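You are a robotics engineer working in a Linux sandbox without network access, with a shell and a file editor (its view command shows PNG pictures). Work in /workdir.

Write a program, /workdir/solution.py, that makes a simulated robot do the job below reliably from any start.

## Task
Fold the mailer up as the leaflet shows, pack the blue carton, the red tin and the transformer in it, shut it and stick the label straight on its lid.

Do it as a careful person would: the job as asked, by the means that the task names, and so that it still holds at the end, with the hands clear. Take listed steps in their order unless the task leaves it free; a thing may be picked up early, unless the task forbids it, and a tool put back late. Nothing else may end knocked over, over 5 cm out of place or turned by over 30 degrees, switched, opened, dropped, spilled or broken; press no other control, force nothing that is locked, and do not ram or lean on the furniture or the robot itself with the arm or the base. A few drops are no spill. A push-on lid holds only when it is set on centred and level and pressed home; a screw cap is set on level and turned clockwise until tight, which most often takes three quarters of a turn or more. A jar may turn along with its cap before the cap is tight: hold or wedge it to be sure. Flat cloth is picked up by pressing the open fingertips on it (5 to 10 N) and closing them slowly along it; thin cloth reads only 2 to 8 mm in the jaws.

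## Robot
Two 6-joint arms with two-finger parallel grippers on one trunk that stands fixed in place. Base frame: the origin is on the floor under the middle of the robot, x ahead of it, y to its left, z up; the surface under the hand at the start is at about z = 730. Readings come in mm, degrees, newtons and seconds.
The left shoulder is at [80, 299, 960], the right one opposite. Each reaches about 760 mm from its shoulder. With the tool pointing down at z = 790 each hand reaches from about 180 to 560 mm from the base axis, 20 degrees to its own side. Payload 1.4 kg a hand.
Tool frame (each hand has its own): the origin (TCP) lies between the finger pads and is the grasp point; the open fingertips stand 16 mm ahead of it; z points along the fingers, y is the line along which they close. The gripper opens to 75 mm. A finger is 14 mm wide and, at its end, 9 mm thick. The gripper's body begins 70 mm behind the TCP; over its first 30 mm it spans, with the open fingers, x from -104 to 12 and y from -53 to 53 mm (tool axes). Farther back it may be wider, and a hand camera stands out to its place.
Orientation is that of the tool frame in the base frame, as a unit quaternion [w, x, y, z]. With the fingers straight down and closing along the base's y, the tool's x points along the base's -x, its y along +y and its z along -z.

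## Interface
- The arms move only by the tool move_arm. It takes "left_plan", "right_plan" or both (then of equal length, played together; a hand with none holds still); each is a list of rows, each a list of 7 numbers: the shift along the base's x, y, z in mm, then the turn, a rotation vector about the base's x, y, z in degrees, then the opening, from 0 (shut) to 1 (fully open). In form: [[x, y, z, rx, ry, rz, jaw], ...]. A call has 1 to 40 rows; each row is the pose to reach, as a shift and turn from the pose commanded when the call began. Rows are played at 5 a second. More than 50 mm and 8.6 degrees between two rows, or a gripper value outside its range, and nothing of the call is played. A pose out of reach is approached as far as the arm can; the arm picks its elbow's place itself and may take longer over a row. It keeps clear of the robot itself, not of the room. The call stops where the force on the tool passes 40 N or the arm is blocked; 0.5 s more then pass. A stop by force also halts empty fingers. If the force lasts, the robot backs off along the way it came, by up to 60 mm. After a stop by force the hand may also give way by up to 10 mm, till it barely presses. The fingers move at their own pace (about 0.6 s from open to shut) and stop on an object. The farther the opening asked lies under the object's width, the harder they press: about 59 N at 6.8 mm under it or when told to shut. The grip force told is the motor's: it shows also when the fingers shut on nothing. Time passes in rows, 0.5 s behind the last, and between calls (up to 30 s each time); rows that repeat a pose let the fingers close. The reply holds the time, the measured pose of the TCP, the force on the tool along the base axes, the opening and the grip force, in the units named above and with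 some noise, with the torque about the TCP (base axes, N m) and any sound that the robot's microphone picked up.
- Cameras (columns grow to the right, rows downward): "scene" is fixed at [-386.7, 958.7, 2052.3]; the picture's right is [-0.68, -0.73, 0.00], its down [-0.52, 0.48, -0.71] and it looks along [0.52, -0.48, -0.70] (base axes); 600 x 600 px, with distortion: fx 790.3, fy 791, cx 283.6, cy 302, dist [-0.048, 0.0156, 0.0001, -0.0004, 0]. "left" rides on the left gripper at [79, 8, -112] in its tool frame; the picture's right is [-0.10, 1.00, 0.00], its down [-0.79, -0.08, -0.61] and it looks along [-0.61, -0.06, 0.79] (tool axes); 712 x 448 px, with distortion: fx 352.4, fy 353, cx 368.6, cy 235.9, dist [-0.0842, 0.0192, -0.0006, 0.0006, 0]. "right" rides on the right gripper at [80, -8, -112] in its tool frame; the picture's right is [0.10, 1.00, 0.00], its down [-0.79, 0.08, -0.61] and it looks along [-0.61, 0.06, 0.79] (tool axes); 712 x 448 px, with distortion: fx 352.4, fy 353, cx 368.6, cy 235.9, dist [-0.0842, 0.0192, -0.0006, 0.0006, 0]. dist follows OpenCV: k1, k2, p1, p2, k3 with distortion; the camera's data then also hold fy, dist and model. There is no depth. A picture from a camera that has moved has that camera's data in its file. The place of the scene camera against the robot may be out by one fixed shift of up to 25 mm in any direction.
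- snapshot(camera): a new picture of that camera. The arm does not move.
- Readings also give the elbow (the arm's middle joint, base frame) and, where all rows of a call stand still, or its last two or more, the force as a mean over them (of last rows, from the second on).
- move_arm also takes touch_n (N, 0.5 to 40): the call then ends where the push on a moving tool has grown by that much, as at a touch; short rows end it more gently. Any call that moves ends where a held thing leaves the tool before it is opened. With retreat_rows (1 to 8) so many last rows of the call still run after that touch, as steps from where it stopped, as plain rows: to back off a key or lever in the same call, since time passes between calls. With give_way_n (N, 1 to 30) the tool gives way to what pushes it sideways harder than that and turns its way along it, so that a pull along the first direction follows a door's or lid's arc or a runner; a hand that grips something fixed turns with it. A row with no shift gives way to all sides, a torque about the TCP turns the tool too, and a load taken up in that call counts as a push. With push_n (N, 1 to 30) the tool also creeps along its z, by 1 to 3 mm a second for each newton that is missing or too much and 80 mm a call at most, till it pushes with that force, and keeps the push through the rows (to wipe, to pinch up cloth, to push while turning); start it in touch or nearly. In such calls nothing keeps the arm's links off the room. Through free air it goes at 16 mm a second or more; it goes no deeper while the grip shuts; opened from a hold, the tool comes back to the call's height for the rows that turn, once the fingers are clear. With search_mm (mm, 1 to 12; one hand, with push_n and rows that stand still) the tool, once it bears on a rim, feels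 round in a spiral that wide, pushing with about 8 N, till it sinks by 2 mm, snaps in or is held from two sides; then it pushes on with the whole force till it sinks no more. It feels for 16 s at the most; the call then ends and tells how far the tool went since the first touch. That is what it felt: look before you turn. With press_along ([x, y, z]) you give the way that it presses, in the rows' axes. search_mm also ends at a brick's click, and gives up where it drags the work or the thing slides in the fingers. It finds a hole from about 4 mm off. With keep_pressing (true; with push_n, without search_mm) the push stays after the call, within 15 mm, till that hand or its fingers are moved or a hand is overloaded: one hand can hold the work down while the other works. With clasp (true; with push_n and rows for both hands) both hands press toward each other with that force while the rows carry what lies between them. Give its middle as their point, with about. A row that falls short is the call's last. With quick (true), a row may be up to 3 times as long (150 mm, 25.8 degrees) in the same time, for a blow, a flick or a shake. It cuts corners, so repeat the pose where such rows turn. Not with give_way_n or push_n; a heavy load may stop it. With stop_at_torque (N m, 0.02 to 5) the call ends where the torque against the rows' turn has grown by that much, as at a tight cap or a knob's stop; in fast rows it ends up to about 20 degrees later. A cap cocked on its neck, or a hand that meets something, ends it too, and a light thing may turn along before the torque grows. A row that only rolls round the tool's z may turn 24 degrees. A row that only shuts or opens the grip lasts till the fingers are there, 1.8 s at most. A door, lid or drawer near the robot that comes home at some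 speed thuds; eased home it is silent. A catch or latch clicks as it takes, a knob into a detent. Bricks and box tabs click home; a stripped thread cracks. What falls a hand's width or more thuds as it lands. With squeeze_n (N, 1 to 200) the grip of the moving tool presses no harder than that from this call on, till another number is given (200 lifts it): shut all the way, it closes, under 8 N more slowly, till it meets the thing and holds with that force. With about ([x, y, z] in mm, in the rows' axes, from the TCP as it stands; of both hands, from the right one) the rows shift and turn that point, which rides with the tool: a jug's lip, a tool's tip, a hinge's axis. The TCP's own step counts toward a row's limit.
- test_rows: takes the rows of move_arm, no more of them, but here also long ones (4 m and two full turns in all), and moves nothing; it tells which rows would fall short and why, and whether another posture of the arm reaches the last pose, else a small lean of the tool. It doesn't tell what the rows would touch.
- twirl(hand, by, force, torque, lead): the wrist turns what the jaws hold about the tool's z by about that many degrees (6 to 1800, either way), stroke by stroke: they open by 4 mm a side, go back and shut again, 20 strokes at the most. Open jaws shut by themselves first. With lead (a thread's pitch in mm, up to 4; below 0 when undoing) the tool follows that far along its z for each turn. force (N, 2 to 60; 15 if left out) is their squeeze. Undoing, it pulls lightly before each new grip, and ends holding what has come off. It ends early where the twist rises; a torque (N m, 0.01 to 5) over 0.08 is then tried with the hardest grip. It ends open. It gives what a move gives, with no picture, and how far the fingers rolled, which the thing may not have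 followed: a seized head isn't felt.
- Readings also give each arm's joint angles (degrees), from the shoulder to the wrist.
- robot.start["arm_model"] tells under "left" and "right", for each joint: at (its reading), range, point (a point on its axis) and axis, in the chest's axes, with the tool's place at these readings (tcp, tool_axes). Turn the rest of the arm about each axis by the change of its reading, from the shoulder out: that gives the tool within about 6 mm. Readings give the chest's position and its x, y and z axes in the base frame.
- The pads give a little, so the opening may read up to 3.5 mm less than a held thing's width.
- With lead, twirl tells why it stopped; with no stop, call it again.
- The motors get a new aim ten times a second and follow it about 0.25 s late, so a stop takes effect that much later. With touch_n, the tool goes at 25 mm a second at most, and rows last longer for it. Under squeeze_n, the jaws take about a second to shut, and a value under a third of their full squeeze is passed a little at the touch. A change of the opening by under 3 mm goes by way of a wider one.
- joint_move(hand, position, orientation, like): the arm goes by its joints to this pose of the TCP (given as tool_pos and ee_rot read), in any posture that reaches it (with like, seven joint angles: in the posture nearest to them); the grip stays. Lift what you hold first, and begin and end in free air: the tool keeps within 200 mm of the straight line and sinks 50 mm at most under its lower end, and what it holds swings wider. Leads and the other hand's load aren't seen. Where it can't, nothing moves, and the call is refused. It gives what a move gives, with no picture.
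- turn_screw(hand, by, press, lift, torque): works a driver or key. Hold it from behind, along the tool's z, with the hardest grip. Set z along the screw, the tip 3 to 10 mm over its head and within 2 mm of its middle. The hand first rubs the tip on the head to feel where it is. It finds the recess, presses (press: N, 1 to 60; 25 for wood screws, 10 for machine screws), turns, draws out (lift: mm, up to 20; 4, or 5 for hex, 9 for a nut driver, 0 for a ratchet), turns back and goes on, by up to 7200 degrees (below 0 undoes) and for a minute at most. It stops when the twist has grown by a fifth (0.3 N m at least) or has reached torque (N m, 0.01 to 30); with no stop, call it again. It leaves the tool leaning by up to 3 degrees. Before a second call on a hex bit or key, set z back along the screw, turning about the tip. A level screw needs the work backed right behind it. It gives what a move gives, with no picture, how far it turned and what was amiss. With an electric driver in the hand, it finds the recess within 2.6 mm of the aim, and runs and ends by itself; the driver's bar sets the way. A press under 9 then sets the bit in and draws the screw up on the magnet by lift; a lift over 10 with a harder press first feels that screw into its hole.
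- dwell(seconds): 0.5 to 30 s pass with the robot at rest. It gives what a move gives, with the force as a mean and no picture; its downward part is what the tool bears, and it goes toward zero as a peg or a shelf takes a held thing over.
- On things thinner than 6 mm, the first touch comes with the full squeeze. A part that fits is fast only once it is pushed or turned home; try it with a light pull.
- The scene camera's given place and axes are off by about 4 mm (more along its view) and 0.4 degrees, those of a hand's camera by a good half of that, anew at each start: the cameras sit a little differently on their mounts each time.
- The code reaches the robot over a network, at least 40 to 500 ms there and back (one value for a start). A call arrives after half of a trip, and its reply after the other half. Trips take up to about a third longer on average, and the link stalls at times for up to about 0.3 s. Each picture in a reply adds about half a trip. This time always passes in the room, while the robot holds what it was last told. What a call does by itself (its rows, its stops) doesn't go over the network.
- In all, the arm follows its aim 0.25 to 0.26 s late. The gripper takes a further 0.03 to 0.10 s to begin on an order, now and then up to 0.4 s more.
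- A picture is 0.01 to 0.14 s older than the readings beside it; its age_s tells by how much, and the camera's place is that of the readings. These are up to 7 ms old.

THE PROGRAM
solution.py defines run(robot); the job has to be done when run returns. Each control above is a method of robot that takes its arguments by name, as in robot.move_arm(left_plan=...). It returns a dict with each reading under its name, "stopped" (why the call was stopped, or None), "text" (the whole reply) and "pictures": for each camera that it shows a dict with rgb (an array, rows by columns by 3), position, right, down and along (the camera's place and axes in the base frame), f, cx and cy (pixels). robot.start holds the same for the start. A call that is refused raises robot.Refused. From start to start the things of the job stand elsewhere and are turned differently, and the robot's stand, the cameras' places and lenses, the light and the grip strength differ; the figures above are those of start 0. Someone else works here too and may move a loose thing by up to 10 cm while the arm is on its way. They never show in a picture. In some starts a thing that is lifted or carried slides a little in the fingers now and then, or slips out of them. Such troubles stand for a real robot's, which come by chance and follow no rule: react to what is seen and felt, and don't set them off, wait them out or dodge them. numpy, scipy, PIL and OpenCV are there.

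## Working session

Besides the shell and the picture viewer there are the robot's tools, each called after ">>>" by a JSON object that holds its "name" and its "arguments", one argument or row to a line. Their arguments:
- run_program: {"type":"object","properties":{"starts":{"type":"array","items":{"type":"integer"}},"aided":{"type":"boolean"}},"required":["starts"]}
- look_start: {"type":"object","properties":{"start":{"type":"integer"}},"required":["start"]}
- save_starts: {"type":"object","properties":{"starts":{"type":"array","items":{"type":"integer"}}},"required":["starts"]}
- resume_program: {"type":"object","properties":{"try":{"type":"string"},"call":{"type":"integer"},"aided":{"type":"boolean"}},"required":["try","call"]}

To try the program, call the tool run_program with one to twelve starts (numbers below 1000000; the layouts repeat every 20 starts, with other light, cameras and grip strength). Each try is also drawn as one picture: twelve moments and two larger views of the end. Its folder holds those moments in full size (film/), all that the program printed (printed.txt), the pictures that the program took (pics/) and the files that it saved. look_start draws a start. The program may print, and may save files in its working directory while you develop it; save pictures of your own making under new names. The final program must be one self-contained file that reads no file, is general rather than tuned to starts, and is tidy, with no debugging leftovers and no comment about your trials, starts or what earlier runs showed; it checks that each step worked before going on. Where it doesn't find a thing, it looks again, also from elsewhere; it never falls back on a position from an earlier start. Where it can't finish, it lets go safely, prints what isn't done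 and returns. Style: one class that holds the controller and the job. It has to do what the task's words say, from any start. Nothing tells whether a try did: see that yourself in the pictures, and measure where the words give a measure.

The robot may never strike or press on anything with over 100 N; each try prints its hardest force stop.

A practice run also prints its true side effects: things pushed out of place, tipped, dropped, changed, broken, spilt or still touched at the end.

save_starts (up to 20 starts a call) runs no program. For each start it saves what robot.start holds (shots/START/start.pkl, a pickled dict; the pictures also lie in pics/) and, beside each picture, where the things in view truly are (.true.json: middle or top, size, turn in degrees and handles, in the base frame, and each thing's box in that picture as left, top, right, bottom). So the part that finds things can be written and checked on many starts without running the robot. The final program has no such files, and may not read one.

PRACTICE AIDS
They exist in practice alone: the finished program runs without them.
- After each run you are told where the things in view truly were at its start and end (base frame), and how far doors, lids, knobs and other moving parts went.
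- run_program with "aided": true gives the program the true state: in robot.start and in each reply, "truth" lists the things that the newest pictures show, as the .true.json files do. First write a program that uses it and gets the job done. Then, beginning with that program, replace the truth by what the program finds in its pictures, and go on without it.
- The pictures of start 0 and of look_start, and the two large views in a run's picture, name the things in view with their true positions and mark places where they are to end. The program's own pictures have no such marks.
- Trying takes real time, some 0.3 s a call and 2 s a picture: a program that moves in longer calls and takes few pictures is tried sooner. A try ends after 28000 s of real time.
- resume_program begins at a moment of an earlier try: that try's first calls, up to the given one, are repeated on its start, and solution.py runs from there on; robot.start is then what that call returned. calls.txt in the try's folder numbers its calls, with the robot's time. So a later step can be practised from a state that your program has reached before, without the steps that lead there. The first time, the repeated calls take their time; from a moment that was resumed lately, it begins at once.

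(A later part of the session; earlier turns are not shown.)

>>> {"name": "run_program", "arguments": {
  "starts": [52,53,54,55,56,57,58,59,60,61,62,68],
  "aided": true
}}

```text
start 52: the program ran to its end; ended at 1003 s after 474 calls; force stops 0; side effects: none; picture: runs/110_start52/film.png
truly, at the start (base frame, mm): mailer middle [324.0, 165.0, 742.0], turned -90.0 degrees; blue carton middle [549.0, 501.0, 752.0], turned 135.0 degrees; mailer inside top [328.0, 165.0, 744.0], turned -90.0 degrees; red tin middle [360.0, 450.0, 751.0], turned -166.0 degrees; transformer middle [539.0, 382.0, 752.0], turned 8.0 degrees; label middle [492.0, -110.0, 816.0], turned -90.0 degrees; mailer right front ear middle [237.0, 49.0, 742.0], turned to -0.0 degrees (shut 90.0, open 0.0); mailer right wall top middle [324.0, 10.0, 742.0], turned to -0.0 degrees (shut 90.0, open 0.0); mailer right outer wall middle [324.0, 42.0, 742.0], turned to 0.0 degrees (shut 90.0, open 0.0); mailer left wall top middle [324.0, 320.0, 742.0], turned to -0.0 degrees (shut 90.0, open 0.0); mailer left outer wall middle [324.0, 287.0, 742.0], turned to 0.0 degrees (shut 90.0, open 0.0); mailer left inner wall middle [324.0, 352.0, 742.0], turned to -0.0 degrees (shut 90.0, open 0.0); mailer right inner wall middle [324.0, -22.0, 742.0], turned to -0.0 degrees (shut 90.0, open 0.0); mailer left front ear middle [237.0, 281.0, 742.0], turned to -0.0 degrees (shut 90.0, open 0.0); mailer right back ear middle [411.0, 49.0, 742.0], turned to 0.0 degrees (shut 90.0, open 0.0); mailer left back ear middle [411.0, 281.0, 742.0], turned to 0.0 degrees (shut 90.0, open 0.0)
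truly, at the end (base frame, mm): mailer middle [374.0, 159.0, 742.0], turned -86.0 degrees; label middle [372.0, 138.0, 800.0], turned -86.0 degrees; mailer left wall top middle [368.0, 249.0, 800.0], turned to 91.6 degrees (shut 90.0, open 0.0); mailer left front ear middle [332.0, 247.0, 772.0], turned to 89.5 degrees (shut 90.0, open 0.0); mailer left outer wall middle [367.0, 252.0, 772.0], turned to 89.5 degrees (shut 90.0, open 0.0); mailer left lid wing middle [368.0, 241.0, 777.0], turned to 89.6 degrees (shut 90.0, open 0.0); mailer lid middle [374.0, 159.0, 798.0], turned to 91.0 degrees (shut 90.0, open 0.0); mailer front wall middle [312.0, 155.0, 771.0], turned to 84.8 degrees (shut 90.0, open 0.0); mailer tuck flap middle [317.0, 155.0, 770.0], turned to 88.5 degrees (shut 90.0, open 0.0); mailer back wall middle [432.0, 163.0, 772.0], turned to 91.3 degrees (shut 90.0, open 0.0); packing board middle [394.0, 165.0, 735.0], turned -90.0 degrees; mailer right wall top middle [379.0, 69.0, 801.0], turned to 88.2 degrees (shut 90.0, open 0.0); mailer right lid wing middle [379.0, 77.0, 777.0], turned to 89.6 degrees (shut 90.0, open 0.0); mailer right front ear middle [344.0, 67.0, 772.0], turned to 89.5 degrees (shut 90.0, open 0.0); mailer right inner wall middle [379.0, 73.0, 772.0], turned to 91.1 degrees (shut 90.0, open 0.0); mailer right outer wall middle [380.0, 66.0, 772.0], turned to 89.5 degrees (shut 90.0, open 0.0)
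truly, parts that move: mailer right front ear turns from 90 (shut) to 0 (open) degrees: -0 at the start, -12.2 to 162 on the way, 89.5 at the end; mailer right wall top turns from 90 (shut) to 0 (open) degrees: -0 at the start, -0 to 95.3 on the way, 88.2 at the end; mailer right outer wall turns from 90 (shut) to 0 (open) degrees: 0 at the start, 0 to 90.5 on the way, 89.5 at the end; mailer left wall top turns from 90 (shut) to 0 (open) degrees: -0 at the start, -0 to 92.6 on the way, 91.6 at the end; mailer left outer wall turns from 90 (shut) to 0 (open) degrees: 0 at the start, -1.2 to 90.5 on the way, 89.5 at the end; mailer left inner wall turns from 90 (shut) to 0 (open) degrees: -0 at the start, -0 to 101.8 on the way, 87.7 at the end; mailer right inner wall turns from 90 (shut) to 0 (open) degrees: -0 at the start, -0 to 111.1 on the way, 91.1 at the end; mailer left front ear turns from 90 (shut) to 0 (open) degrees: -0 at the start, -12.2 to 169.6 on the way, 89.5 at the end

start 53: the program ran to its end; ended at 912 s after 469 calls; force stops 0; side effects: none; picture: runs/110_start53/film.png
truly, at the start (base frame, mm): mailer middle [374.0, 115.0, 742.0], turned -90.0 degrees; blue carton middle [670.0, 416.0, 749.0], turned -171.0 degrees; mailer inside top [378.0, 115.0, 744.0], turned -90.0 degrees; red tin middle [514.0, 347.0, 751.0], turned 151.0 degrees; transformer middle [449.0, 460.0, 752.0], turned 171.0 degrees; label middle [542.0, -160.0, 816.0], turned -90.0 degrees; mailer right front ear middle [287.0, -1.0, 742.0], turned to -0.0 degrees (shut 90.0, open 0.0); cable reeler supply drum middle [120.0, 730.0, 1030.0], turned to 0.0 degrees (shut 0.0, open 360.0); mailer right outer wall middle [374.0, -8.0, 742.0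], turned to 0.0 degrees (shut 90.0, open 0.0); mailer front wall middle [286.0, 115.0, 742.0], turned to 0.0 degrees (shut 90.0, open 0.0); mailer right wall top middle [374.0, -40.0, 742.0], turned to -0.0 degrees (shut 90.0, open 0.0); mailer right inner wall middle [374.0, -72.0, 742.0], turned to -0.0 degrees (shut 90.0, open 0.0); mailer right back ear middle [461.0, -1.0, 742.0], turned to 0.0 degrees (shut 90.0, open 0.0); packing board middle [444.0, 115.0, 735.0], turned -90.0 degrees; mailer back wall middle [462.0, 115.0, 742.0], turned to -0.0 degrees (shut 90.0, open 0.0); mailer left front ear middle [287.0, 231.0, 742.0], turned to -0.0 degrees (shut 90.0, open 0.0)
truly, at the end (base frame, mm): mailer middle [377.0, 113.0, 742.0], turned -84.0 degrees; label middle [376.0, 96.0, 800.0], turned -84.0 degrees; mailer left wall top middle [368.0, 203.0, 800.0], turned to 90.9 degrees (shut 90.0, open 0.0); mailer left outer wall middle [367.0, 206.0, 772.0], turned to 89.5 degrees (shut 90.0, open 0.0); mailer left lid wing middle [369.0, 194.0, 777.0], turned to 90.6 degrees (shut 90.0, open 0.0); mailer left inner wall middle [368.0, 199.0, 772.0], turned to 88.4 degrees (shut 90.0, open 0.0); mailer lid middle [377.0, 113.0, 798.0], turned to 91.0 degrees (shut 90.0, open 0.0); mailer front wall middle [316.0, 107.0, 771.0], turned to 85.9 degrees (shut 90.0, open 0.0); mailer tuck flap middle [320.0, 107.0, 770.0], turned to 88.5 degrees (shut 90.0, open 0.0); mailer back wall middle [435.0, 118.0, 772.0], turned to 91.3 degrees (shut 90.0, open 0.0); mailer right wall top middle [385.0, 23.0, 800.0], turned to 91.9 degrees (shut 90.0, open 0.0); mailer right front ear middle [351.0, 20.0, 772.0], turned to 89.5 degrees (shut 90.0, open 0.0); packing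 board middle [444.0, 115.0, 735.0], turned -90.0 degrees; label feeder middle [580.0, -160.0, 778.0], turned -90.0 degrees; cable reeler supply drum middle [120.0, 730.0, 1030.0], turned to 0.0 degrees (shut 0.0, open 360.0); mailer right outer wall middle [386.0, 20.0, 772.0], turned to 89.5 degrees (shut 90.0, open 0.0)
truly, parts that move: mailer right front ear turns from 90 (shut) to 0 (open) degrees: -0 at the start, -13.7 to 161.8 on the way, 89.5 at the end; cable reeler supply drum turns from 0 (shut) to 360 (open) degrees: 0 at the start, 0 to 0 on the way, 0 at the end; mailer right outer wall turns from 90 (shut) to 0 (open) degrees: 0 at the start, 0 to 90.5 on the way, 89.5 at the end; mailer front wall turns from 90 (shut) to 0 (open) degrees: 0 at the start, 0 to 142.9 on the way, 85.9 at the end; mailer right wall top turns from 90 (shut) to 0 (open) degrees: -0 at the start, -0 to 96.2 on the way, 91.9 at the end; mailer right inner wall turns from 90 (shut) to 0 (open) degrees: -0 at the start, -0 to 107.8 on the way, 87.4 at the end; mailer right back ear turns from 90 (shut) to 0 (open) degrees: 0 at the start, -0.6 to 159.1 on the way, 89.5 at the end; mailer back wall turns from 90 (shut) to 0 (open) degrees: -0 at the start, -0 to 134.6 on the way, 91.3 at the end

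start 54: the program ran to its end; ended at 823 s after 390 calls; force stops 2, the hardest at 50 N; side effects: spares box lid is still touched; spares box flap is still touched; picture: runs/110_start54/film.png
truly, at the start (base frame, mm): mailer middle [381.0, 110.0, 742.0], turned -90.0 degrees; blue carton middle [530.0, 422.0, 752.0], turned 21.0 degrees; mailer inside top [385.0, 110.0, 744.0], turned -90.0 degrees; red tin middle [639.0, 326.0, 751.0], turned 166.0 degrees; transformer middle [437.0, 393.0, 752.0], turned -165.0 degrees; label middle [551.0, -165.0, 816.0], turned -90.0 degrees; mailer right front ear middle [295.0, -7.0, 742.0], turned to -0.0 degrees (shut 90.0, open 0.0); mailer left inner wall middle [380.0, 296.0, 742.0], turned to -0.0 degrees (shut 90.0, open 0.0); mailer left wall top middle [381.0, 264.0, 742.0], turned to -0.0 degrees (shut 90.0, open 0.0); mailer left outer wall middle [381.0, 232.0, 742.0], turned to 0.0 degrees (shut 90.0, open 0.0); mailer left front ear middle [294.0, 225.0, 742.0], turned to -0.0 degrees (shut 90.0, open 0.0); mailer right wall top middle [382.0, -45.0, 742.0], turned to -0.0 degrees (shut 90.0, open 0.0); mailer right outer wall middle [382.0, -13.0, 742.0], turned to 0.0 degrees (shut 90.0, open 0.0); mailer right inner wall middle [382.0, -77.0, 742.0], turned to -0.0 degrees (shut 90.0, open 0.0); mailer front wall middle [294.0, 109.0, 742.0], turned to 0.0 degrees (shut 90.0, open 0.0); mailer left back ear middle [467.0, 226.0, 742.0], turned to 0.0 degrees (shut 90.0, open 0.0)
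truly, at the end (base frame, mm): mailer middle [362.0, 82.0, 743.0], turned -84.0 degrees; blue carton middle [382.0, 120.0, 755.0], turned 4.0 degrees; mailer inside top [366.0, 82.0, 744.0], turned -84.0 degrees; red tin middle [395.0, 46.0, 754.0], turned 171.0 degrees; transformer middle [334.0, 51.0, 755.0], turned -176.0 degrees; label middle [551.0, -165.0, 816.0], turned -90.0 degrees; mailer lid middle [390.0, 85.0, 850.0], turned to 28.9 degrees (shut 90.0, open 0.0); mailer right lid wing middle [380.0, 3.0, 841.0], turned to 95.0 degrees (shut 90.0, open 0.0); mailer left lid wing middle [366.0, 178.0, 843.0], turned to 49.7 degrees (shut 90.0, open 0.0); mailer back wall middle [420.0, 88.0, 772.0], turned to 91.3 degrees (shut 90.0, open 0.0); mailer tuck flap middle [337.0, 79.0, 894.0], turned to 71.5 degrees (shut 90.0, open 0.0); mailer left wall top middle [352.0, 172.0, 800.0], turned to 96.0 degrees (shut 90.0, open 0.0); mailer right wall top middle [371.0, -8.0, 800.0], turned to 90.8 degrees (shut 90.0, open 0.0); mailer left inner wall middle [353.0, 168.0, 771.0], turned to 83.4 degrees (shut 90.0, open 0.0); mailer left outer wall middle [352.0, 175.0, 772.0], turned to 89.4 degrees (shut 90.0, open 0.0); mailer right front ear middle [337.0, -12.0, 772.0], turned to 89.5 degrees (shut 90.0, open 0.0)
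truly, parts that move: mailer right front ear turns from 90 (shut) to 0 (open) degrees: -0 at the start, -14.6 to 161.1 on the way, 89.5 at the end; mailer left inner wall turns from 90 (shut) to 0 (open) degrees: -0 at the start, -0 to 109.3 on the way, 83.4 at the end; mailer left wall top turns from 90 (shut) to 0 (open) degrees: -0 at the start, -0 to 97.6 on the way, 96 at the end; mailer left outer wall turns from 90 (shut) to 0 (open) degrees: 0 at the start, -1.1 to 90.6 on the way, 89.4 at the end; mailer left front ear turns from 90 (shut) to 0 (open) degrees: -0 at the start, -14.6 to 164.4 on the way, 89.5 at the end; mailer right wall top turns from 90 (shut) to 0 (open) degrees: -0 at the start, -0 to 97.9 on the way, 90.8 at the end; mailer right outer wall turns from 90 (shut) to 0 (open) degrees: 0 at the start, 0 to 90.6 on the way, 89.5 at the end; mailer right inner wall turns from 90 (shut) to 0 (open) degrees: -0 at the start, -0 to 112.8 on the way, 88.4 at the end

start 55: the program ran to its end; ended at 837 s after 462 calls; force stops 2, the hardest at 51 N; side effects: spares box lid is still touched; spares box flap is still touched; picture: runs/110_start55/film.png
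truly, at the start (base frame, mm): mailer middle [328.0, 75.0, 742.0], turned -92.0 degrees; blue carton middle [359.0, 373.0, 752.0], turned 130.0 degrees; mailer inside top [332.0, 75.0, 744.0], turned -92.0 degrees; red tin middle [617.0, 345.0, 751.0], turned 80.0 degrees; transformer middle [453.0, 263.0, 752.0], turned -63.0 degrees; label middle [489.0, -205.0, 816.0], turned -92.0 degrees; mailer right front ear middle [238.0, -39.0, 742.0], turned to -0.0 degrees (shut 90.0, open 0.0); mailer right outer wall middle [325.0, -48.0, 742.0], turned to 0.0 degrees (shut 90.0, open 0.0); mailer right wall top middle [324.0, -80.0, 742.0], turned to -0.0 degrees (shut 90.0, open 0.0); mailer right inner wall middle [323.0, -112.0, 742.0], turned to -0.0 degrees (shut 90.0, open 0.0); mailer front wall middle [241.0, 77.0, 742.0], turned to 0.0 degrees (shut 90.0, open 0.0); mailer right back ear middle [412.0, -44.0, 742.0], turned to 0.0 degrees (shut 90.0, open 0.0); mailer left inner wall middle [333.0, 261.0, 742.0], turned to -0.0 degrees (shut 90.0, open 0.0); mailer left wall top middle [333.0, 229.0, 742.0], turned to -0.0 degrees (shut 90.0, open 0.0); packing board middle [398.0, 73.0, 735.0], turned -92.0 degrees; mailer back wall middle [416.0, 72.0, 742.0], turned to -0.0 degrees (shut 90.0, open 0.0)
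truly, at the end (base frame, mm): mailer middle [344.0, 54.0, 743.0], turned -86.0 degrees; blue carton middle [366.0, 88.0, 755.0], turned 95.0 degrees; mailer inside top [348.0, 55.0, 744.0], turned -86.0 degrees; red tin middle [377.0, 21.0, 754.0], turned 79.0 degrees; transformer middle [324.0, 22.0, 755.0], turned 4.0 degrees; label middle [489.0, -205.0, 816.0], turned -92.0 degrees; mailer lid middle [373.0, 56.0, 850.0], turned to 29.0 degrees (shut 90.0, open 0.0); mailer right lid wing middle [360.0, -25.0, 840.0], turned to 94.5 degrees (shut 90.0, open 0.0); mailer left lid wing middle [351.0, 150.0, 843.0], turned to 52.4 degrees (shut 90.0, open 0.0); mailer back wall middle [403.0, 59.0, 772.0], turned to 91.3 degrees (shut 90.0, open 0.0); mailer tuck flap middle [319.0, 52.0, 894.0], turned to 71.6 degrees (shut 90.0, open 0.0); mailer left wall top middle [338.0, 144.0, 800.0], turned to 96.1 degrees (shut 90.0, open 0.0); mailer right wall top middle [351.0, -36.0, 801.0], turned to 85.6 degrees (shut 90.0, open 0.0); mailer left inner wall middle [338.0, 141.0, 771.0], turned to 83.5 degrees (shut 90.0, open 0.0); mailer left outer wall middle [337.0, 148.0, 772.0], turned to 89.4 degrees (shut 90.0, open 0.0); packing board middle [398.0, 73.0, 735.0], turned -92.0 degrees
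truly, parts that move: mailer right front ear turns from 90 (shut) to 0 (open) degrees: -0 at the start, -11.4 to 162.6 on the way, 89.5 at the end; mailer right outer wall turns from 90 (shut) to 0 (open) degrees: 0 at the start, 0 to 90.5 on the way, 89.5 at the end; mailer right wall top turns from 90 (shut) to 0 (open) degrees: -0 at the start, -0 to 93.4 on the way, 85.6 at the end; mailer right inner wall turns from 90 (shut) to 0 (open) degrees: -0 at the start, -0 to 102.7 on the way, 93.7 at the end; mailer front wall turns from 90 (shut) to 0 (open) degrees: 0 at the start, 0 to 141.8 on the way, 85.2 at the end; mailer right back ear turns from 90 (shut) to 0 (open) degrees: 0 at the start, -0.6 to 161.7 on the way, 89.5 at the end; mailer left inner wall turns from 90 (shut) to 0 (open) degrees: -0 at the start, -0 to 109.3 on the way, 83.5 at the end; mailer left wall top turns from 90 (shut) to 0 (open) degrees: -0 at the start, -0 to 96.3 on the way, 96.1 at the end

start 56: the program ran to its end; ended at 1045 s after 487 calls; force stops 1, the hardest at 40 N; side effects: none; picture: runs/110_start56/film.png
truly, at the start (base frame, mm): mailer middle [329.0, 50.0, 742.0], turned -90.0 degrees; blue carton middle [479.0, 251.0, 752.0], turned 97.0 degrees; mailer inside top [333.0, 50.0, 744.0], turned -90.0 degrees; red tin middle [593.0, 386.0, 751.0], turned -98.0 degrees; transformer middle [446.0, 360.0, 752.0], turned -27.0 degrees; label middle [495.0, -226.0, 816.0], turned -90.0 degrees; mailer right front ear middle [241.0, -65.0, 742.0], turned to -0.0 degrees (shut 90.0, open 0.0); mailer left inner wall middle [330.0, 237.0, 742.0], turned to -0.0 degrees (shut 90.0, open 0.0); mailer right outer wall middle [328.0,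 -72.0, 742.0], turned to 0.0 degrees (shut 90.0, open 0.0); mailer left wall top middle [330.0, 205.0, 742.0], turned to -0.0 degrees (shut 90.0, open 0.0); mailer right wall top middle [328.0, -105.0, 742.0], turned to -0.0 degrees (shut 90.0, open 0.0); mailer left outer wall middle [329.0, 173.0, 742.0], turned to 0.0 degrees (shut 90.0, open 0.0); mailer front wall middle [241.0, 51.0, 742.0], turned to 0.0 degrees (shut 90.0, open 0.0); mailer right inner wall middle [327.0, -136.0, 742.0], turned to -0.0 degrees (shut 90.0, open 0.0); mailer left front ear middle [243.0, 167.0, 742.0], turned to -0.0 degrees (shut 90.0, open 0.0); mailer right back ear middle [415.0, -66.0, 742.0], turned to 0.0 degrees (shut 90.0, open 0.0)
truly, at the end (base frame, mm): mailer middle [356.0, 46.0, 742.0], turned -86.0 degrees; label middle [354.0, 28.0, 800.0], turned -87.0 degrees; mailer left wall top middle [350.0, 136.0, 800.0], turned to 92.3 degrees (shut 90.0, open 0.0); mailer left front ear middle [315.0, 134.0, 772.0], turned to 89.5 degrees (shut 90.0, open 0.0); mailer left outer wall middle [349.0, 140.0, 772.0], turned to 89.5 degrees (shut 90.0, open 0.0); mailer left inner wall middle [350.0, 133.0, 772.0], turned to 87.0 degrees (shut 90.0, open 0.0); mailer left lid wing middle [350.0, 128.0, 777.0], turned to 92.1 degrees (shut 90.0, open 0.0); mailer right wall top middle [362.0, -44.0, 801.0], turned to 88.7 degrees (shut 90.0, open 0.0); mailer right front ear middle [327.0, -46.0, 772.0], turned to 89.5 degrees (shut 90.0, open 0.0); mailer right outer wall middle [362.0, -47.0, 772.0], turned to 89.5 degrees (shut 90.0, open 0.0); label feeder middle [533.0, -226.0, 778.0], turned -90.0 degrees; mailer right inner wall middle [362.0, -40.0, 772.0], turned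 to 90.5 degrees (shut 90.0, open 0.0); mailer right lid wing middle [361.0, -35.0, 777.0], turned to 90.9 degrees (shut 90.0, open 0.0); cable reeler supply drum middle [70.0, 680.0, 1030.0], turned to 0.0 degrees (shut 0.0, open 360.0); mailer lid middle [356.0, 46.0, 798.0], turned to 91.0 degrees (shut 90.0, open 0.0); mailer front wall middle [295.0, 42.0, 771.0], turned to 85.6 degrees (shut 90.0, open 0.0)
truly, parts that move: mailer right front ear turns from 90 (shut) to 0 (open) degrees: -0 at the start, -10.8 to 164.9 on the way, 89.5 at the end; mailer left inner wall turns from 90 (shut) to 0 (open) degrees: -0 at the start, -0 to 105.8 on the way, 87 at the end; mailer right outer wall turns from 90 (shut) to 0 (open) degrees: 0 at the start, 0 to 90.5 on the way, 89.5 at the end; mailer left wall top turns from 90 (shut) to 0 (open) degrees: -0 at the start, -0 to 95.3 on the way, 92.3 at the end; mailer right wall top turns from 90 (shut) to 0 (open) degrees: -0 at the start, -0 to 95.5 on the way, 88.7 at the end; mailer left outer wall turns from 90 (shut) to 0 (open) degrees: 0 at the start, -0.2 to 90.5 on the way, 89.5 at the end; mailer front wall turns from 90 (shut) to 0 (open) degrees: 0 at the start, 0 to 141.5 on the way, 85.6 at the end; mailer right inner wall turns from 90 (shut) to 0 (open) degrees: -0 at the start, -0 to 108 on the way, 90.5 at the end

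start 57: the program ran to its end; ended at 918 s after 459 calls; force stops 0; side effects: none; picture: runs/110_start57/film.png
truly, at the start (base frame, mm): mailer middle [324.0, 165.0, 742.0], turned -90.0 degrees; blue carton middle [514.0, 473.0, 752.0], turned 150.0 degrees; mailer inside top [328.0, 165.0, 744.0], turned -90.0 degrees; red tin middle [600.0, 426.0, 751.0], turned 117.0 degrees; transformer middle [370.0, 425.0, 752.0], turned 119.0 degrees; label middle [492.0, -110.0, 816.0], turned -90.0 degrees; mailer right front ear middle [237.0, 49.0, 742.0], turned to -0.0 degrees (shut 90.0, open 0.0); mailer right outer wall middle [324.0, 42.0, 742.0], turned to 0.0 degrees (shut 90.0, open 0.0); mailer right wall top middle [324.0, 10.0, 742.0], turned to -0.0 degrees (shut 90.0, open 0.0); mailer right inner wall middle [324.0, -22.0, 742.0], turned to -0.0 degrees (shut 90.0, open 0.0); mailer right back ear middle [411.0, 49.0, 742.0], turned to 0.0 degrees (shut 90.0, open 0.0); mailer front wall middle [236.0, 165.0, 742.0], turned to 0.0 degrees (shut 90.0, open 0.0); mailer left inner wall middle [324.0, 352.0, 742.0], turned to -0.0 degrees (shut 90.0, open 0.0); packing board middle [394.0, 165.0, 735.0], turned -90.0 degrees; mailer back wall middle [412.0, 165.0, 742.0], turned to -0.0 degrees (shut 90.0, open 0.0); mailer left wall top middle [324.0, 320.0, 742.0], turned to -0.0 degrees (shut 90.0, open 0.0)
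truly, at the end (base frame, mm): mailer middle [372.0, 164.0, 742.0], turned -85.0 degrees; label middle [370.0, 145.0, 800.0], turned -84.0 degrees; mailer left wall top middle [364.0, 254.0, 800.0], turned to 92.5 degrees (shut 90.0, open 0.0); mailer left outer wall middle [363.0, 257.0, 772.0], turned to 89.5 degrees (shut 90.0, open 0.0); mailer left lid wing middle [364.0, 246.0, 777.0], turned to 89.3 degrees (shut 90.0, open 0.0); mailer left inner wall middle [364.0, 250.0, 772.0], turned to 86.8 degrees (shut 90.0, open 0.0); mailer lid middle [372.0, 164.0, 798.0], turned to 91.0 degrees (shut 90.0, open 0.0); mailer front wall middle [311.0, 158.0, 771.0], turned to 85.7 degrees (shut 90.0, open 0.0); mailer tuck flap middle [315.0, 159.0, 770.0], turned to 88.5 degrees (shut 90.0, open 0.0); mailer back wall middle [430.0, 169.0, 772.0], turned to 91.3 degrees (shut 90.0, open 0.0); packing board middle [394.0, 165.0, 735.0], turned -90.0 degrees; mailer right wall top middle [380.0, 74.0, 801.0], turned to 89.0 degrees (shut 90.0, open 0.0); mailer right lid wing middle [379.0, 82.0, 777.0], turned to 88.9 degrees (shut 90.0, open 0.0); mailer right front ear middle [345.0, 71.0, 772.0], turned to 89.5 degrees (shut 90.0, open 0.0); mailer right inner wall middle [379.0, 78.0, 772.0], turned to 90.3 degrees (shut 90.0, open 0.0); mailer right outer wall middle [380.0, 71.0, 772.0], turned to 89.5 degrees (shut 90.0, open 0.0)
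truly, parts that move: mailer right front ear turns from 90 (shut) to 0 (open) degrees: -0 at the start, -12.7 to 159.6 on the way, 89.5 at the end; mailer right outer wall turns from 90 (shut) to 0 (open) degrees: 0 at the start, 0 to 90.5 on the way, 89.5 at the end; mailer right wall top turns from 90 (shut) to 0 (open) degrees: -0 at the start, -0 to 98.7 on the way, 89 at the end; mailer right inner wall turns from 90 (shut) to 0 (open) degrees: -0 at the start, -0 to 107.7 on the way, 90.3 at the end; mailer right back ear turns from 90 (shut) to 0 (open) degrees: 0 at the start, 0 to 162 on the way, 89.5 at the end; mailer front wall turns from 90 (shut) to 0 (open) degrees: 0 at the start, 0 to 142.4 on the way, 85.7 at the end; mailer left inner wall turns from 90 (shut) to 0 (open) degrees: -0 at the start, -0 to 103.4 on the way, 86.8 at the end; mailer back wall turns from 90 (shut) to 0 (open) degrees: -0 at the start, -0 to 125.3 on the way, 91.3 at the end

start 58: the program ran to its end; ended at 1192 s after 562 calls; force stops 0; side effects: none; picture: runs/110_start58/film.png
truly, at the start (base frame, mm): mailer middle [425.0, 63.0, 742.0], turned -89.0 degrees; blue carton middle [640.0, 410.0, 752.0], turned 12.0 degrees; mailer inside top [429.0, 63.0, 744.0], turned -89.0 degrees; red tin middle [619.0, 256.0, 751.0], turned 62.0 degrees; transformer middle [696.0, 200.0, 752.0], turned -66.0 degrees; label middle [600.0, -208.0, 816.0], turned -89.0 degrees; cable reeler supply drum middle [170.0, 680.0, 1030.0], turned to 0.1 degrees (shut 0.0, open 360.0); mailer right front ear middle [341.0, -55.0, 742.0], turned to -0.0 degrees (shut 90.0, open 0.0); mailer right wall top middle [429.0, -92.0, 742.0], turned to -0.0 degrees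 (shut 90.0, open 0.0); mailer right outer wall middle [428.0, -59.0, 742.0], turned to 0.0 degrees (shut 90.0, open 0.0); mailer right inner wall middle [429.0, -124.0, 742.0], turned to -0.0 degrees (shut 90.0, open 0.0); mailer front wall middle [337.0, 61.0, 742.0], turned to 0.0 degrees (shut 90.0, open 0.0); mailer right back ear middle [514.0, -51.0, 742.0], turned to 0.0 degrees (shut 90.0, open 0.0); packing board middle [495.0, 65.0, 735.0], turned -89.0 degrees; mailer back wall middle [513.0, 65.0, 742.0], turned to -0.0 degrees (shut 90.0, open 0.0); mailer left front ear middle [335.0, 177.0, 742.0], turned to -0.0 degrees (shut 90.0, open 0.0)
truly, at the end (base frame, mm): mailer middle [428.0, 55.0, 742.0], turned -86.0 degrees; label middle [428.0, 39.0, 800.0], turned -87.0 degrees; mailer left wall top middle [422.0, 145.0, 800.0], turned to 92.1 degrees (shut 90.0, open 0.0); mailer left front ear middle [387.0, 142.0, 772.0], turned to 89.5 degrees (shut 90.0, open 0.0); mailer left outer wall middle [422.0, 148.0, 772.0], turned to 89.5 degrees (shut 90.0, open 0.0); mailer left lid wing middle [422.0, 137.0, 777.0], turned to 88.9 degrees (shut 90.0, open 0.0); mailer left inner wall middle [422.0, 141.0, 772.0], turned to 87.2 degrees (shut 90.0, open 0.0); mailer right wall top middle [434.0, -35.0, 801.0], turned to 90.4 degrees (shut 90.0, open 0.0); mailer right front ear middle [400.0, -37.0, 772.0], turned to 89.5 degrees (shut 90.0, open 0.0); mailer right outer wall middle [435.0, -38.0, 772.0], turned to 89.5 degrees (shut 90.0, open 0.0); mailer right inner wall middle [434.0, -31.0, 772.0], turned to 88.9 degrees (shut 90.0, open 0.0); mailer right lid wing middle [434.0, -27.0, 777.0], turned to 89.9 degrees (shut 90.0, open 0.0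); mailer front wall middle [367.0, 51.0, 771.0], turned to 85.7 degrees (shut 90.0, open 0.0); mailer lid middle [428.0, 55.0, 798.0], turned to 91.0 degrees (shut 90.0, open 0.0); mailer tuck flap middle [372.0, 51.0, 770.0], turned to 88.5 degrees (shut 90.0, open 0.0); label feeder middle [638.0, -207.0, 778.0], turned -89.0 degrees
truly, parts that move: cable reeler supply drum turns from 0 (shut) to 360 (open) degrees: 0.1 at the start, 0.1 to 0.1 on the way, 0.1 at the end; mailer right front ear turns from 90 (shut) to 0 (open) degrees: -0 at the start, -12.7 to 164.5 on the way, 89.5 at the end; mailer right wall top turns from 90 (shut) to 0 (open) degrees: -0 at the start, -0 to 96.3 on the way, 90.4 at the end; mailer right outer wall turns from 90 (shut) to 0 (open) degrees: 0 at the start, 0 to 90.5 on the way, 89.5 at the end; mailer right inner wall turns from 90 (shut) to 0 (open) degrees: -0 at the start, -0 to 111.4 on the way, 88.9 at the end; mailer front wall turns from 90 (shut) to 0 (open) degrees: 0 at the start, 0 to 142.4 on the way, 85.7 at the end; mailer right back ear turns from 90 (shut) to 0 (open) degrees: 0 at the start, -0.1 to 157.8 on the way, 89.5 at the end; mailer back wall turns from 90 (shut) to 0 (open) degrees: -0 at the start, -0 to 134 on the way, 91.3 at the end

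start 59: the program ran to its end; ended at 951 s after 426 calls; force stops 0; side effects: spares label is still touched; spares box lid is still touched; picture: runs/110_start59/film.png
truly, at the start (base frame, mm): mailer middle [372.0, 172.0, 742.0], turned -90.0 degrees; blue carton middle [612.0, 353.0, 752.0], turned -47.0 degrees; mailer inside top [376.0, 172.0, 744.0], turned -90.0 degrees; red tin middle [491.0, 373.0, 751.0], turned 141.0 degrees; transformer middle [393.0, 452.0, 752.0], turned 134.0 degrees; label middle [539.0, -104.0, 816.0], turned -90.0 degrees; mailer right front ear middle [285.0, 56.0, 742.0], turned to -0.0 degrees (shut 90.0, open 0.0); mailer right inner wall middle [371.0, -15.0, 742.0], turned to -0.0 degrees (shut 90.0, open 0.0); mailer right wall top middle [371.0, 17.0, 742.0], turned to -0.0 degrees (shut 90.0, open 0.0); mailer right outer wall middle [371.0, 49.0, 742.0], turned to 0.0 degrees (shut 90.0, open 0.0); mailer left front ear middle [285.0, 288.0, 742.0], turned to -0.0 degrees (shut 90.0, open 0.0); mailer left wall top middle [372.0, 326.0, 742.0], turned to -0.0 degrees (shut 90.0, open 0.0); mailer left inner wall middle [372.0, 358.0, 742.0], turned to -0.0 degrees (shut 90.0, open 0.0); mailer left outer wall middle [372.0, 294.0, 742.0], turned to 0.0 degrees (shut 90.0, open 0.0); mailer front wall middle [284.0, 172.0, 742.0], turned to 0.0 degrees (shut 90.0, open 0.0); mailer right back ear middle [458.0, 55.0, 742.0], turned to 0.0 degrees (shut 90.0, open 0.0)
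truly, at the end (base frame, mm): mailer middle [376.0, 176.0, 742.0], turned -84.0 degrees; label middle [377.0, 155.0, 800.0], turned -84.0 degrees; mailer lid middle [377.0, 176.0, 798.0], turned to 91.0 degrees (shut 90.0, open 0.0); mailer back wall middle [434.0, 182.0, 772.0], turned to 91.3 degrees (shut 90.0, open 0.0); mailer front wall middle [316.0, 170.0, 771.0], turned to 86.1 degrees (shut 90.0, open 0.0); mailer tuck flap middle [320.0, 170.0, 770.0], turned to 88.5 degrees (shut 90.0, open 0.0); mailer right wall top middle [385.0, 86.0, 800.0], turned to 91.8 degrees (shut 90.0, open 0.0); mailer right lid wing middle [385.0, 94.0, 777.0], turned to 88.9 degrees (shut 90.0, open 0.0); mailer right inner wall middle [385.0, 90.0, 772.0], turned to 87.5 degrees (shut 90.0, open 0.0); mailer right outer wall middle [386.0, 83.0, 772.0], turned to 89.5 degrees (shut 90.0, open 0.0); mailer right front ear middle [351.0, 83.0, 772.0], turned to 89.5 degrees (shut 90.0, open 0.0); packing board middle [442.0, 171.0, 735.0], turned -90.0 degrees; mailer left lid wing middle [368.0, 257.0, 777.0], turned to 91.3 degrees (shut 90.0, open 0.0); mailer left wall top middle [367.0, 266.0, 800.0], turned to 93.2 degrees (shut 90.0, open 0.0); mailer left inner wall middle [368.0, 262.0, 772.0], turned to 86.1 degrees (shut 90.0, open 0.0); mailer left outer wall middle [367.0, 269.0, 772.0], turned to 89.5 degrees (shut 90.0, open 0.0)
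truly, parts that move: mailer right front ear turns from 90 (shut) to 0 (open) degrees: -0 at the start, -8.7 to 160.3 on the way, 89.5 at the end; mailer right inner wall turns from 90 (shut) to 0 (open) degrees: -0 at the start, -0 to 111.5 on the way, 87.5 at the end; mailer right wall top turns from 90 (shut) to 0 (open) degrees: -0 at the start, -0 to 97.6 on the way, 91.8 at the end; mailer right outer wall turns from 90 (shut) to 0 (open) degrees: 0 at the start, 0 to 90.5 on the way, 89.5 at the end; mailer left front ear turns from 90 (shut) to 0 (open) degrees: -0 at the start, -8.7 to 162.8 on the way, 89.5 at the end; mailer left wall top turns from 90 (shut) to 0 (open) degrees: -0 at the start, -0 to 98.2 on the way, 93.2 at the end; mailer left inner wall turns from 90 (shut) to 0 (open) degrees: -0 at the start, -0 to 100.4 on the way, 86.1 at the end; mailer left outer wall turns from 90 (shut) to 0 (open) degrees: 0 at the start, -0.5 to 90.5 on the way, 89.5 at the end

start 60: the program ran to its end; ended at 1036 s after 449 calls; force stops 0; side effects: none; picture: runs/110_start60/film.png
truly, at the start (base frame, mm): mailer middle [377.0, 174.0, 742.0], turned -91.0 degrees; blue carton middle [608.0, 436.0, 752.0], turned -58.0 degrees; mailer inside top [381.0, 174.0, 744.0], turned -91.0 degrees; red tin middle [494.0, 436.0, 751.0], turned -180.0 degrees; transformer middle [636.0, 305.0, 752.0], turned -98.0 degrees; label middle [542.0, -103.0, 816.0], turned -91.0 degrees; mailer right front ear middle [289.0, 59.0, 742.0], turned to -0.0 degrees (shut 90.0, open 0.0); mailer right wall top middle [375.0, 19.0, 742.0], turned to -0.0 degrees (shut 90.0, open 0.0); mailer right inner wall middle [375.0, -13.0, 742.0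], turned to -0.0 degrees (shut 90.0, open 0.0); mailer right outer wall middle [376.0, 51.0, 742.0], turned to 0.0 degrees (shut 90.0, open 0.0); cable reeler supply drum middle [120.0, 780.0, 1030.0], turned to 0.0 degrees (shut 0.0, open 360.0); mailer front wall middle [290.0, 175.0, 742.0], turned to 0.0 degrees (shut 90.0, open 0.0); mailer right back ear middle [463.0, 57.0, 742.0], turned to 0.0 degrees (shut 90.0, open 0.0); packing board middle [447.0, 173.0, 735.0], turned -91.0 degrees; mailer back wall middle [465.0, 173.0, 742.0], turned to -0.0 degrees (shut 90.0, open 0.0); mailer left front ear middle [292.0, 291.0, 742.0], turned to -0.0 degrees (shut 90.0, open 0.0)
truly, at the end (base frame, mm): mailer middle [391.0, 177.0, 742.0], turned -87.0 degrees; label middle [390.0, 152.0, 800.0], turned -87.0 degrees; mailer left wall top middle [386.0, 267.0, 800.0], turned to 92.9 degrees (shut 90.0, open 0.0); mailer left outer wall middle [386.0, 270.0, 772.0], turned to 89.5 degrees (shut 90.0, open 0.0); mailer left lid wing middle [387.0, 258.0, 777.0], turned to 91.0 degrees (shut 90.0, open 0.0); mailer lid middle [392.0, 177.0, 798.0], turned to 91.0 degrees (shut 90.0, open 0.0); mailer front wall middle [330.0, 173.0, 771.0], turned to 85.5 degrees (shut 90.0, open 0.0); mailer tuck flap middle [335.0, 173.0, 770.0], turned to 88.4 degrees (shut 90.0, open 0.0); mailer back wall middle [449.0, 180.0, 772.0], turned to 91.3 degrees (shut 90.0, open 0.0); mailer right wall top middle [396.0, 86.0, 801.0], turned to 88.5 degrees (shut 90.0, open 0.0); mailer right front ear middle [361.0, 85.0, 772.0], turned to 89.5 degrees (shut 90.0, open 0.0); mailer right lid wing middle [396.0, 94.0, 777.0], turned to 89.0 degrees (shut 90.0, open 0.0); packing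 board middle [447.0, 173.0, 735.0], turned -91.0 degrees; mailer right inner wall middle [396.0, 90.0, 772.0], turned to 90.8 degrees (shut 90.0, open 0.0); mailer right outer wall middle [396.0, 83.0, 772.0], turned to 89.5 degrees (shut 90.0, open 0.0); label feeder middle [580.0, -103.0, 778.0], turned -91.0 degrees
truly, parts that move: mailer right front ear turns from 90 (shut) to 0 (open) degrees: -0 at the start, -8.5 to 156.6 on the way, 89.5 at the end; mailer right wall top turns from 90 (shut) to 0 (open) degrees: -0 at the start, -0 to 93.9 on the way, 88.5 at the end; mailer right inner wall turns from 90 (shut) to 0 (open) degrees: -0 at the start, -0 to 111.6 on the way, 90.8 at the end; mailer right outer wall turns from 90 (shut) to 0 (open) degrees: 0 at the start, 0 to 90.5 on the way, 89.5 at the end; cable reeler supply drum turns from 0 (shut) to 360 (open) degrees: 0 at the start, 0 to 0 on the way, 0 at the end; mailer front wall turns from 90 (shut) to 0 (open) degrees: 0 at the start, 0 to 140.4 on the way, 85.5 at the end; mailer right back ear turns from 90 (shut) to 0 (open) degrees: 0 at the start, 0 to 160.6 on the way, 89.5 at the end; mailer back wall turns from 90 (shut) to 0 (open) degrees: -0 at the start, -0 to 130.7 on the way, 91.3 at the end

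start 61: the program ran to its end; ended at 1086 s after 464 calls; force stops 0; side effects: none; picture: runs/110_start61/film.png
truly, at the start (base frame, mm): mailer middle [322.0, 124.0, 742.0], turned -91.0 degrees; blue carton middle [523.0, 427.0, 752.0], turned 141.0 degrees; mailer inside top [326.0, 124.0, 744.0], turned -91.0 degrees; red tin middle [412.0, 457.0, 751.0], turned -7.0 degrees; transformer middle [421.0, 387.0, 752.0], turned 139.0 degrees; label middle [486.0, -153.0, 816.0], turned -91.0 degrees; mailer right front ear middle [234.0, 9.0, 742.0], turned to -0.0 degrees (shut 90.0, open 0.0); mailer left inner wall middle [324.0, 311.0, 742.0], turned to -0.0 degrees (shut 90.0, open 0.0); mailer right outer wall middle [320.0, 1.0, 742.0], turned to 0.0 degrees (shut 90.0, open 0.0); mailer right wall top middle [320.0, -31.0, 742.0], turned to -0.0 degrees (shut 90.0, open 0.0); mailer left wall top middle [324.0, 279.0, 742.0], turned to -0.0 degrees (shut 90.0, open 0.0); mailer front wall middle [234.0, 125.0, 742.0], turned to 0.0 degrees (shut 90.0, open 0.0); mailer right inner wall middle [319.0, -63.0, 742.0], turned to -0.0 degrees (shut 90.0, open 0.0); mailer left outer wall middle [323.0, 246.0, 742.0], turned to 0.0 degrees (shut 90.0, open 0.0); mailer right back ear middle [407.0, 7.0, 742.0], turned to 0.0 degrees (shut 90.0, open 0.0); mailer left back ear middle [410.0, 239.0, 742.0], turned to 0.0 degrees (shut 90.0, open 0.0)
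truly, at the end (base frame, mm): mailer middle [361.0, 120.0, 742.0], turned -85.0 degrees; label middle [361.0, 101.0, 800.0], turned -86.0 degrees; mailer left wall top middle [354.0, 210.0, 800.0], turned to 92.1 degrees (shut 90.0, open 0.0); mailer left front ear middle [319.0, 207.0, 772.0], turned to 89.5 degrees (shut 90.0, open 0.0); mailer left outer wall middle [353.0, 213.0, 772.0], turned to 89.5 degrees (shut 90.0, open 0.0); mailer left lid wing middle [354.0, 201.0, 777.0], turned to 91.2 degrees (shut 90.0, open 0.0); mailer lid middle [361.0, 120.0, 798.0], turned to 91.0 degrees (shut 90.0, open 0.0); mailer front wall middle [300.0, 115.0, 771.0], turned to 86.0 degrees (shut 90.0, open 0.0); mailer tuck flap middle [304.0, 115.0, 770.0], turned to 88.5 degrees (shut 90.0, open 0.0); mailer back wall middle [419.0, 124.0, 772.0], turned to 91.3 degrees (shut 90.0, open 0.0); label feeder middle [525.0, -154.0, 778.0], turned -91.0 degrees; packing board middle [392.0, 123.0, 735.0], turned -91.0 degrees; mailer right wall top middle [368.0, 30.0, 800.0], turned to 92.1 degrees (shut 90.0, open 0.0); mailer right lid wing middle [367.0, 38.0, 777.0], turned to 90.0 degrees (shut 90.0, open 0.0); mailer right front ear middle [333.0, 27.0, 772.0], turned to 89.5 degrees (shut 90.0, open 0.0); mailer right inner wall middle [368.0, 34.0, 772.0], turned to 87.2 degrees (shut 90.0, open 0.0)
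truly, parts that move: mailer right front ear turns from 90 (shut) to 0 (open) degrees: -0 at the start, -13.4 to 163.7 on the way, 89.5 at the end; mailer left inner wall turns from 90 (shut) to 0 (open) degrees: -0 at the start, -0 to 110.7 on the way, 87.2 at the end; mailer right outer wall turns from 90 (shut) to 0 (open) degrees: 0 at the start, 0 to 90.5 on the way, 89.5 at the end; mailer right wall top turns from 90 (shut) to 0 (open) degrees: -0 at the start, -0 to 96.8 on the way, 92.1 at the end; mailer left wall top turns from 90 (shut) to 0 (open) degrees: -0 at the start, -0 to 97.9 on the way, 92.1 at the end; mailer front wall turns from 90 (shut) to 0 (open) degrees: 0 at the start, 0 to 142.7 on the way, 86 at the end; mailer right inner wall turns from 90 (shut) to 0 (open) degrees: -0 at the start, -0 to 104.3 on the way, 87.2 at the end; mailer left outer wall turns from 90 (shut) to 0 (open) degrees: 0 at the start, -1.2 to 90.5 on the way, 89.5 at the end

start 62: the program ran to its end; ended at 1024 s after 472 calls; force stops 0; side effects: none; picture: runs/110_start62/film.png
truly, at the start (base frame, mm): mailer middle [324.0, 65.0, 742.0], turned -90.0 degrees; blue carton middle [536.0, 388.0, 752.0], turned 103.0 degrees; mailer inside top [328.0, 65.0, 744.0], turned -90.0 degrees; red tin middle [633.0, 372.0, 746.0], turned 26.0 degrees; transformer middle [583.0, 181.0, 752.0], turned -119.0 degrees; label middle [492.0, -210.0, 816.0], turned -90.0 degrees; mailer right front ear middle [237.0, -51.0, 742.0], turned to -0.0 degrees (shut 90.0, open 0.0); mailer left inner wall middle [324.0, 252.0, 742.0], turned to -0.0 degrees (shut 90.0, open 0.0); mailer right outer wall middle [324.0, -58.0, 742.0], turned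 to 0.0 degrees (shut 90.0, open 0.0); mailer right wall top middle [324.0, -90.0, 742.0], turned to -0.0 degrees (shut 90.0, open 0.0); mailer left wall top middle [324.0, 220.0, 742.0], turned to -0.0 degrees (shut 90.0, open 0.0); mailer right inner wall middle [324.0, -122.0, 742.0], turned to -0.0 degrees (shut 90.0, open 0.0); mailer left outer wall middle [324.0, 187.0, 742.0], turned to 0.0 degrees (shut 90.0, open 0.0); mailer left front ear middle [237.0, 181.0, 742.0], turned to -0.0 degrees (shut 90.0, open 0.0); mailer front wall middle [236.0, 65.0, 742.0], turned to 0.0 degrees (shut 90.0, open 0.0); mailer right back ear middle [411.0, -51.0, 742.0], turned to 0.0 degrees (shut 90.0, open 0.0)
truly, at the end (base frame, mm): mailer middle [352.0, 60.0, 742.0], turned -87.0 degrees; label middle [351.0, 45.0, 800.0], turned -87.0 degrees; mailer left wall top middle [347.0, 150.0, 800.0], turned to 92.3 degrees (shut 90.0, open 0.0); mailer left front ear middle [312.0, 148.0, 772.0], turned to 89.5 degrees (shut 90.0, open 0.0); mailer left outer wall middle [347.0, 154.0, 772.0], turned to 89.5 degrees (shut 90.0, open 0.0); mailer left lid wing middle [347.0, 142.0, 777.0], turned to 89.7 degrees (shut 90.0, open 0.0); mailer left inner wall middle [347.0, 146.0, 772.0], turned to 87.0 degrees (shut 90.0, open 0.0); mailer right wall top middle [356.0, -30.0, 801.0], turned to 90.3 degrees (shut 90.0, open 0.0); mailer right front ear middle [322.0, -32.0, 772.0], turned to 89.5 degrees (shut 90.0, open 0.0); label feeder middle [530.0, -210.0, 778.0], turned -90.0 degrees; mailer right outer wall middle [356.0, -33.0, 772.0], turned to 89.5 degrees (shut 90.0, open 0.0); mailer right inner wall middle [356.0, -26.0, 772.0], turned to 89.0 degrees (shut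 90.0, open 0.0); mailer right lid wing middle [356.0, -22.0, 777.0], turned to 89.2 degrees (shut 90.0, open 0.0); cable reeler supply drum middle [70.0, 680.0, 1030.0], turned to 0.0 degrees (shut 0.0, open 360.0); mailer lid middle [352.0, 60.0, 798.0], turned to 91.0 degrees (shut 90.0, open 0.0); mailer front wall middle [291.0, 57.0, 771.0], turned to 86.3 degrees (shut 90.0, open 0.0)
truly, parts that move: mailer right front ear turns from 90 (shut) to 0 (open) degrees: -0 at the start, -16.9 to 163.9 on the way, 89.5 at the end; mailer left inner wall turns from 90 (shut) to 0 (open) degrees: -0 at the start, -0 to 100.9 on the way, 87 at the end; mailer right outer wall turns from 90 (shut) to 0 (open) degrees: 0 at the start, 0 to 90.5 on the way, 89.5 at the end; mailer right wall top turns from 90 (shut) to 0 (open) degrees: -0 at the start, -0 to 98.4 on the way, 90.3 at the end; mailer left wall top turns from 90 (shut) to 0 (open) degrees: -0 at the start, -0 to 98.5 on the way, 92.3 at the end; mailer right inner wall turns from 90 (shut) to 0 (open) degrees: -0 at the start, -0 to 100.2 on the way, 89 at the end; mailer left outer wall turns from 90 (shut) to 0 (open) degrees: 0 at the start, -0.9 to 90.5 on the way, 89.5 at the end; mailer left front ear turns from 90 (shut) to 0 (open) degrees: -0 at the start, -16.9 to 168.2 on the way, 89.5 at the end

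start 68: the program ran to its end; ended at 933 s after 474 calls; force stops 0; side effects: none; picture: runs/110_start68/film.png
truly, at the start (base frame, mm): mailer middle [324.0, 65.0, 742.0], turned -90.0 degrees; blue carton middle [412.0, 354.0, 752.0], turned 91.0 degrees; mailer inside top [328.0, 65.0, 744.0], turned -90.0 degrees; red tin middle [593.0, 236.0, 751.0], turned 111.0 degrees; transformer middle [483.0, 258.0, 752.0], turned -102.0 degrees; label middle [492.0, -210.0, 816.0], turned -90.0 degrees; mailer right front ear middle [237.0, -51.0, 742.0], turned to -0.0 degrees (shut 90.0, open 0.0); mailer right outer wall middle [324.0, -58.0, 742.0], turned to 0.0 degrees (shut 90.0, open 0.0); mailer right wall top middle [324.0, -90.0, 742.0], turned to -0.0 degrees (shut 90.0, open 0.0); mailer right inner wall middle [324.0, -122.0, 742.0], turned to -0.0 degrees (shut 90.0, open 0.0); mailer left inner wall middle [324.0, 252.0, 742.0], turned to -0.0 degrees (shut 90.0, open 0.0); mailer left wall top middle [324.0, 220.0, 742.0], turned to -0.0 degrees (shut 90.0, open 0.0); mailer front wall middle [236.0, 65.0, 742.0], turned to 0.0 degrees (shut 90.0, open 0.0); mailer right back ear middle [411.0, -51.0, 742.0], turned to 0.0 degrees (shut 90.0, open 0.0); mailer left outer wall middle [324.0, 187.0, 742.0], turned to 0.0 degrees (shut 90.0, open 0.0); mailer left back ear middle [411.0, 181.0, 742.0], turned to 0.0 degrees (shut 90.0, open 0.0)
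truly, at the end (base frame, mm): mailer middle [364.0, 54.0, 742.0], turned -88.0 degrees; label middle [362.0, 39.0, 800.0], turned -88.0 degrees; mailer left wall top middle [360.0, 144.0, 800.0], turned to 91.7 degrees (shut 90.0, open 0.0); mailer left outer wall middle [360.0, 147.0, 772.0], turned to 89.5 degrees (shut 90.0, open 0.0); mailer left lid wing middle [360.0, 136.0, 777.0], turned to 89.5 degrees (shut 90.0, open 0.0); mailer left inner wall middle [360.0, 140.0, 772.0], turned to 87.6 degrees (shut 90.0, open 0.0); mailer right wall top middle [367.0, -37.0, 801.0], turned to 89.9 degrees (shut 90.0, open 0.0); label feeder middle [530.0, -210.0, 778.0], turned -90.0 degrees; mailer right front ear middle [333.0, -38.0, 772.0], turned to 89.5 degrees (shut 90.0, open 0.0); mailer right outer wall middle [368.0, -40.0, 772.0], turned to 89.5 degrees (shut 90.0, open 0.0); mailer right inner wall middle [367.0, -33.0, 772.0], turned to 89.4 degrees (shut 90.0, open 0.0); mailer right lid wing middle [367.0, -28.0, 777.0], turned to 91.1 degrees (shut 90.0, open 0.0); mailer lid middle [364.0, 54.0, 798.0], turned to 91.0 degrees (shut 90.0, open 0.0); cable reeler supply drum middle [70.0, 680.0, 1030.0], turned to 0.0 degrees (shut 0.0, open 360.0); mailer front wall middle [303.0, 51.0, 771.0], turned to 86.1 degrees (shut 90.0, open 0.0); mailer tuck flap middle [307.0, 51.0, 770.0], turned to 88.5 degrees (shut 90.0, open 0.0)
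truly, parts that move: mailer right front ear turns from 90 (shut) to 0 (open) degrees: -0 at the start, -13.9 to 164.4 on the way, 89.5 at the end; mailer right outer wall turns from 90 (shut) to 0 (open) degrees: 0 at the start, 0 to 90.5 on the way, 89.5 at the end; mailer right wall top turns from 90 (shut) to 0 (open) degrees: -0 at the start, -0 to 98 on the way, 89.9 at the end; mailer right inner wall turns from 90 (shut) to 0 (open) degrees: -0 at the start, -0 to 100.9 on the way, 89.4 at the end; mailer left inner wall turns from 90 (shut) to 0 (open) degrees: -0 at the start, -0 to 100.9 on the way, 87.6 at the end; mailer left wall top turns from 90 (shut) to 0 (open) degrees: -0 at the start, -0 to 98.1 on the way, 91.7 at the end; mailer front wall turns from 90 (shut) to 0 (open) degrees: 0 at the start, 0 to 143 on the way, 86.1 at the end; mailer right back ear turns from 90 (shut) to 0 (open) degrees: 0 at the start, -0.6 to 158.1 on the way, 89.5 at the end
```

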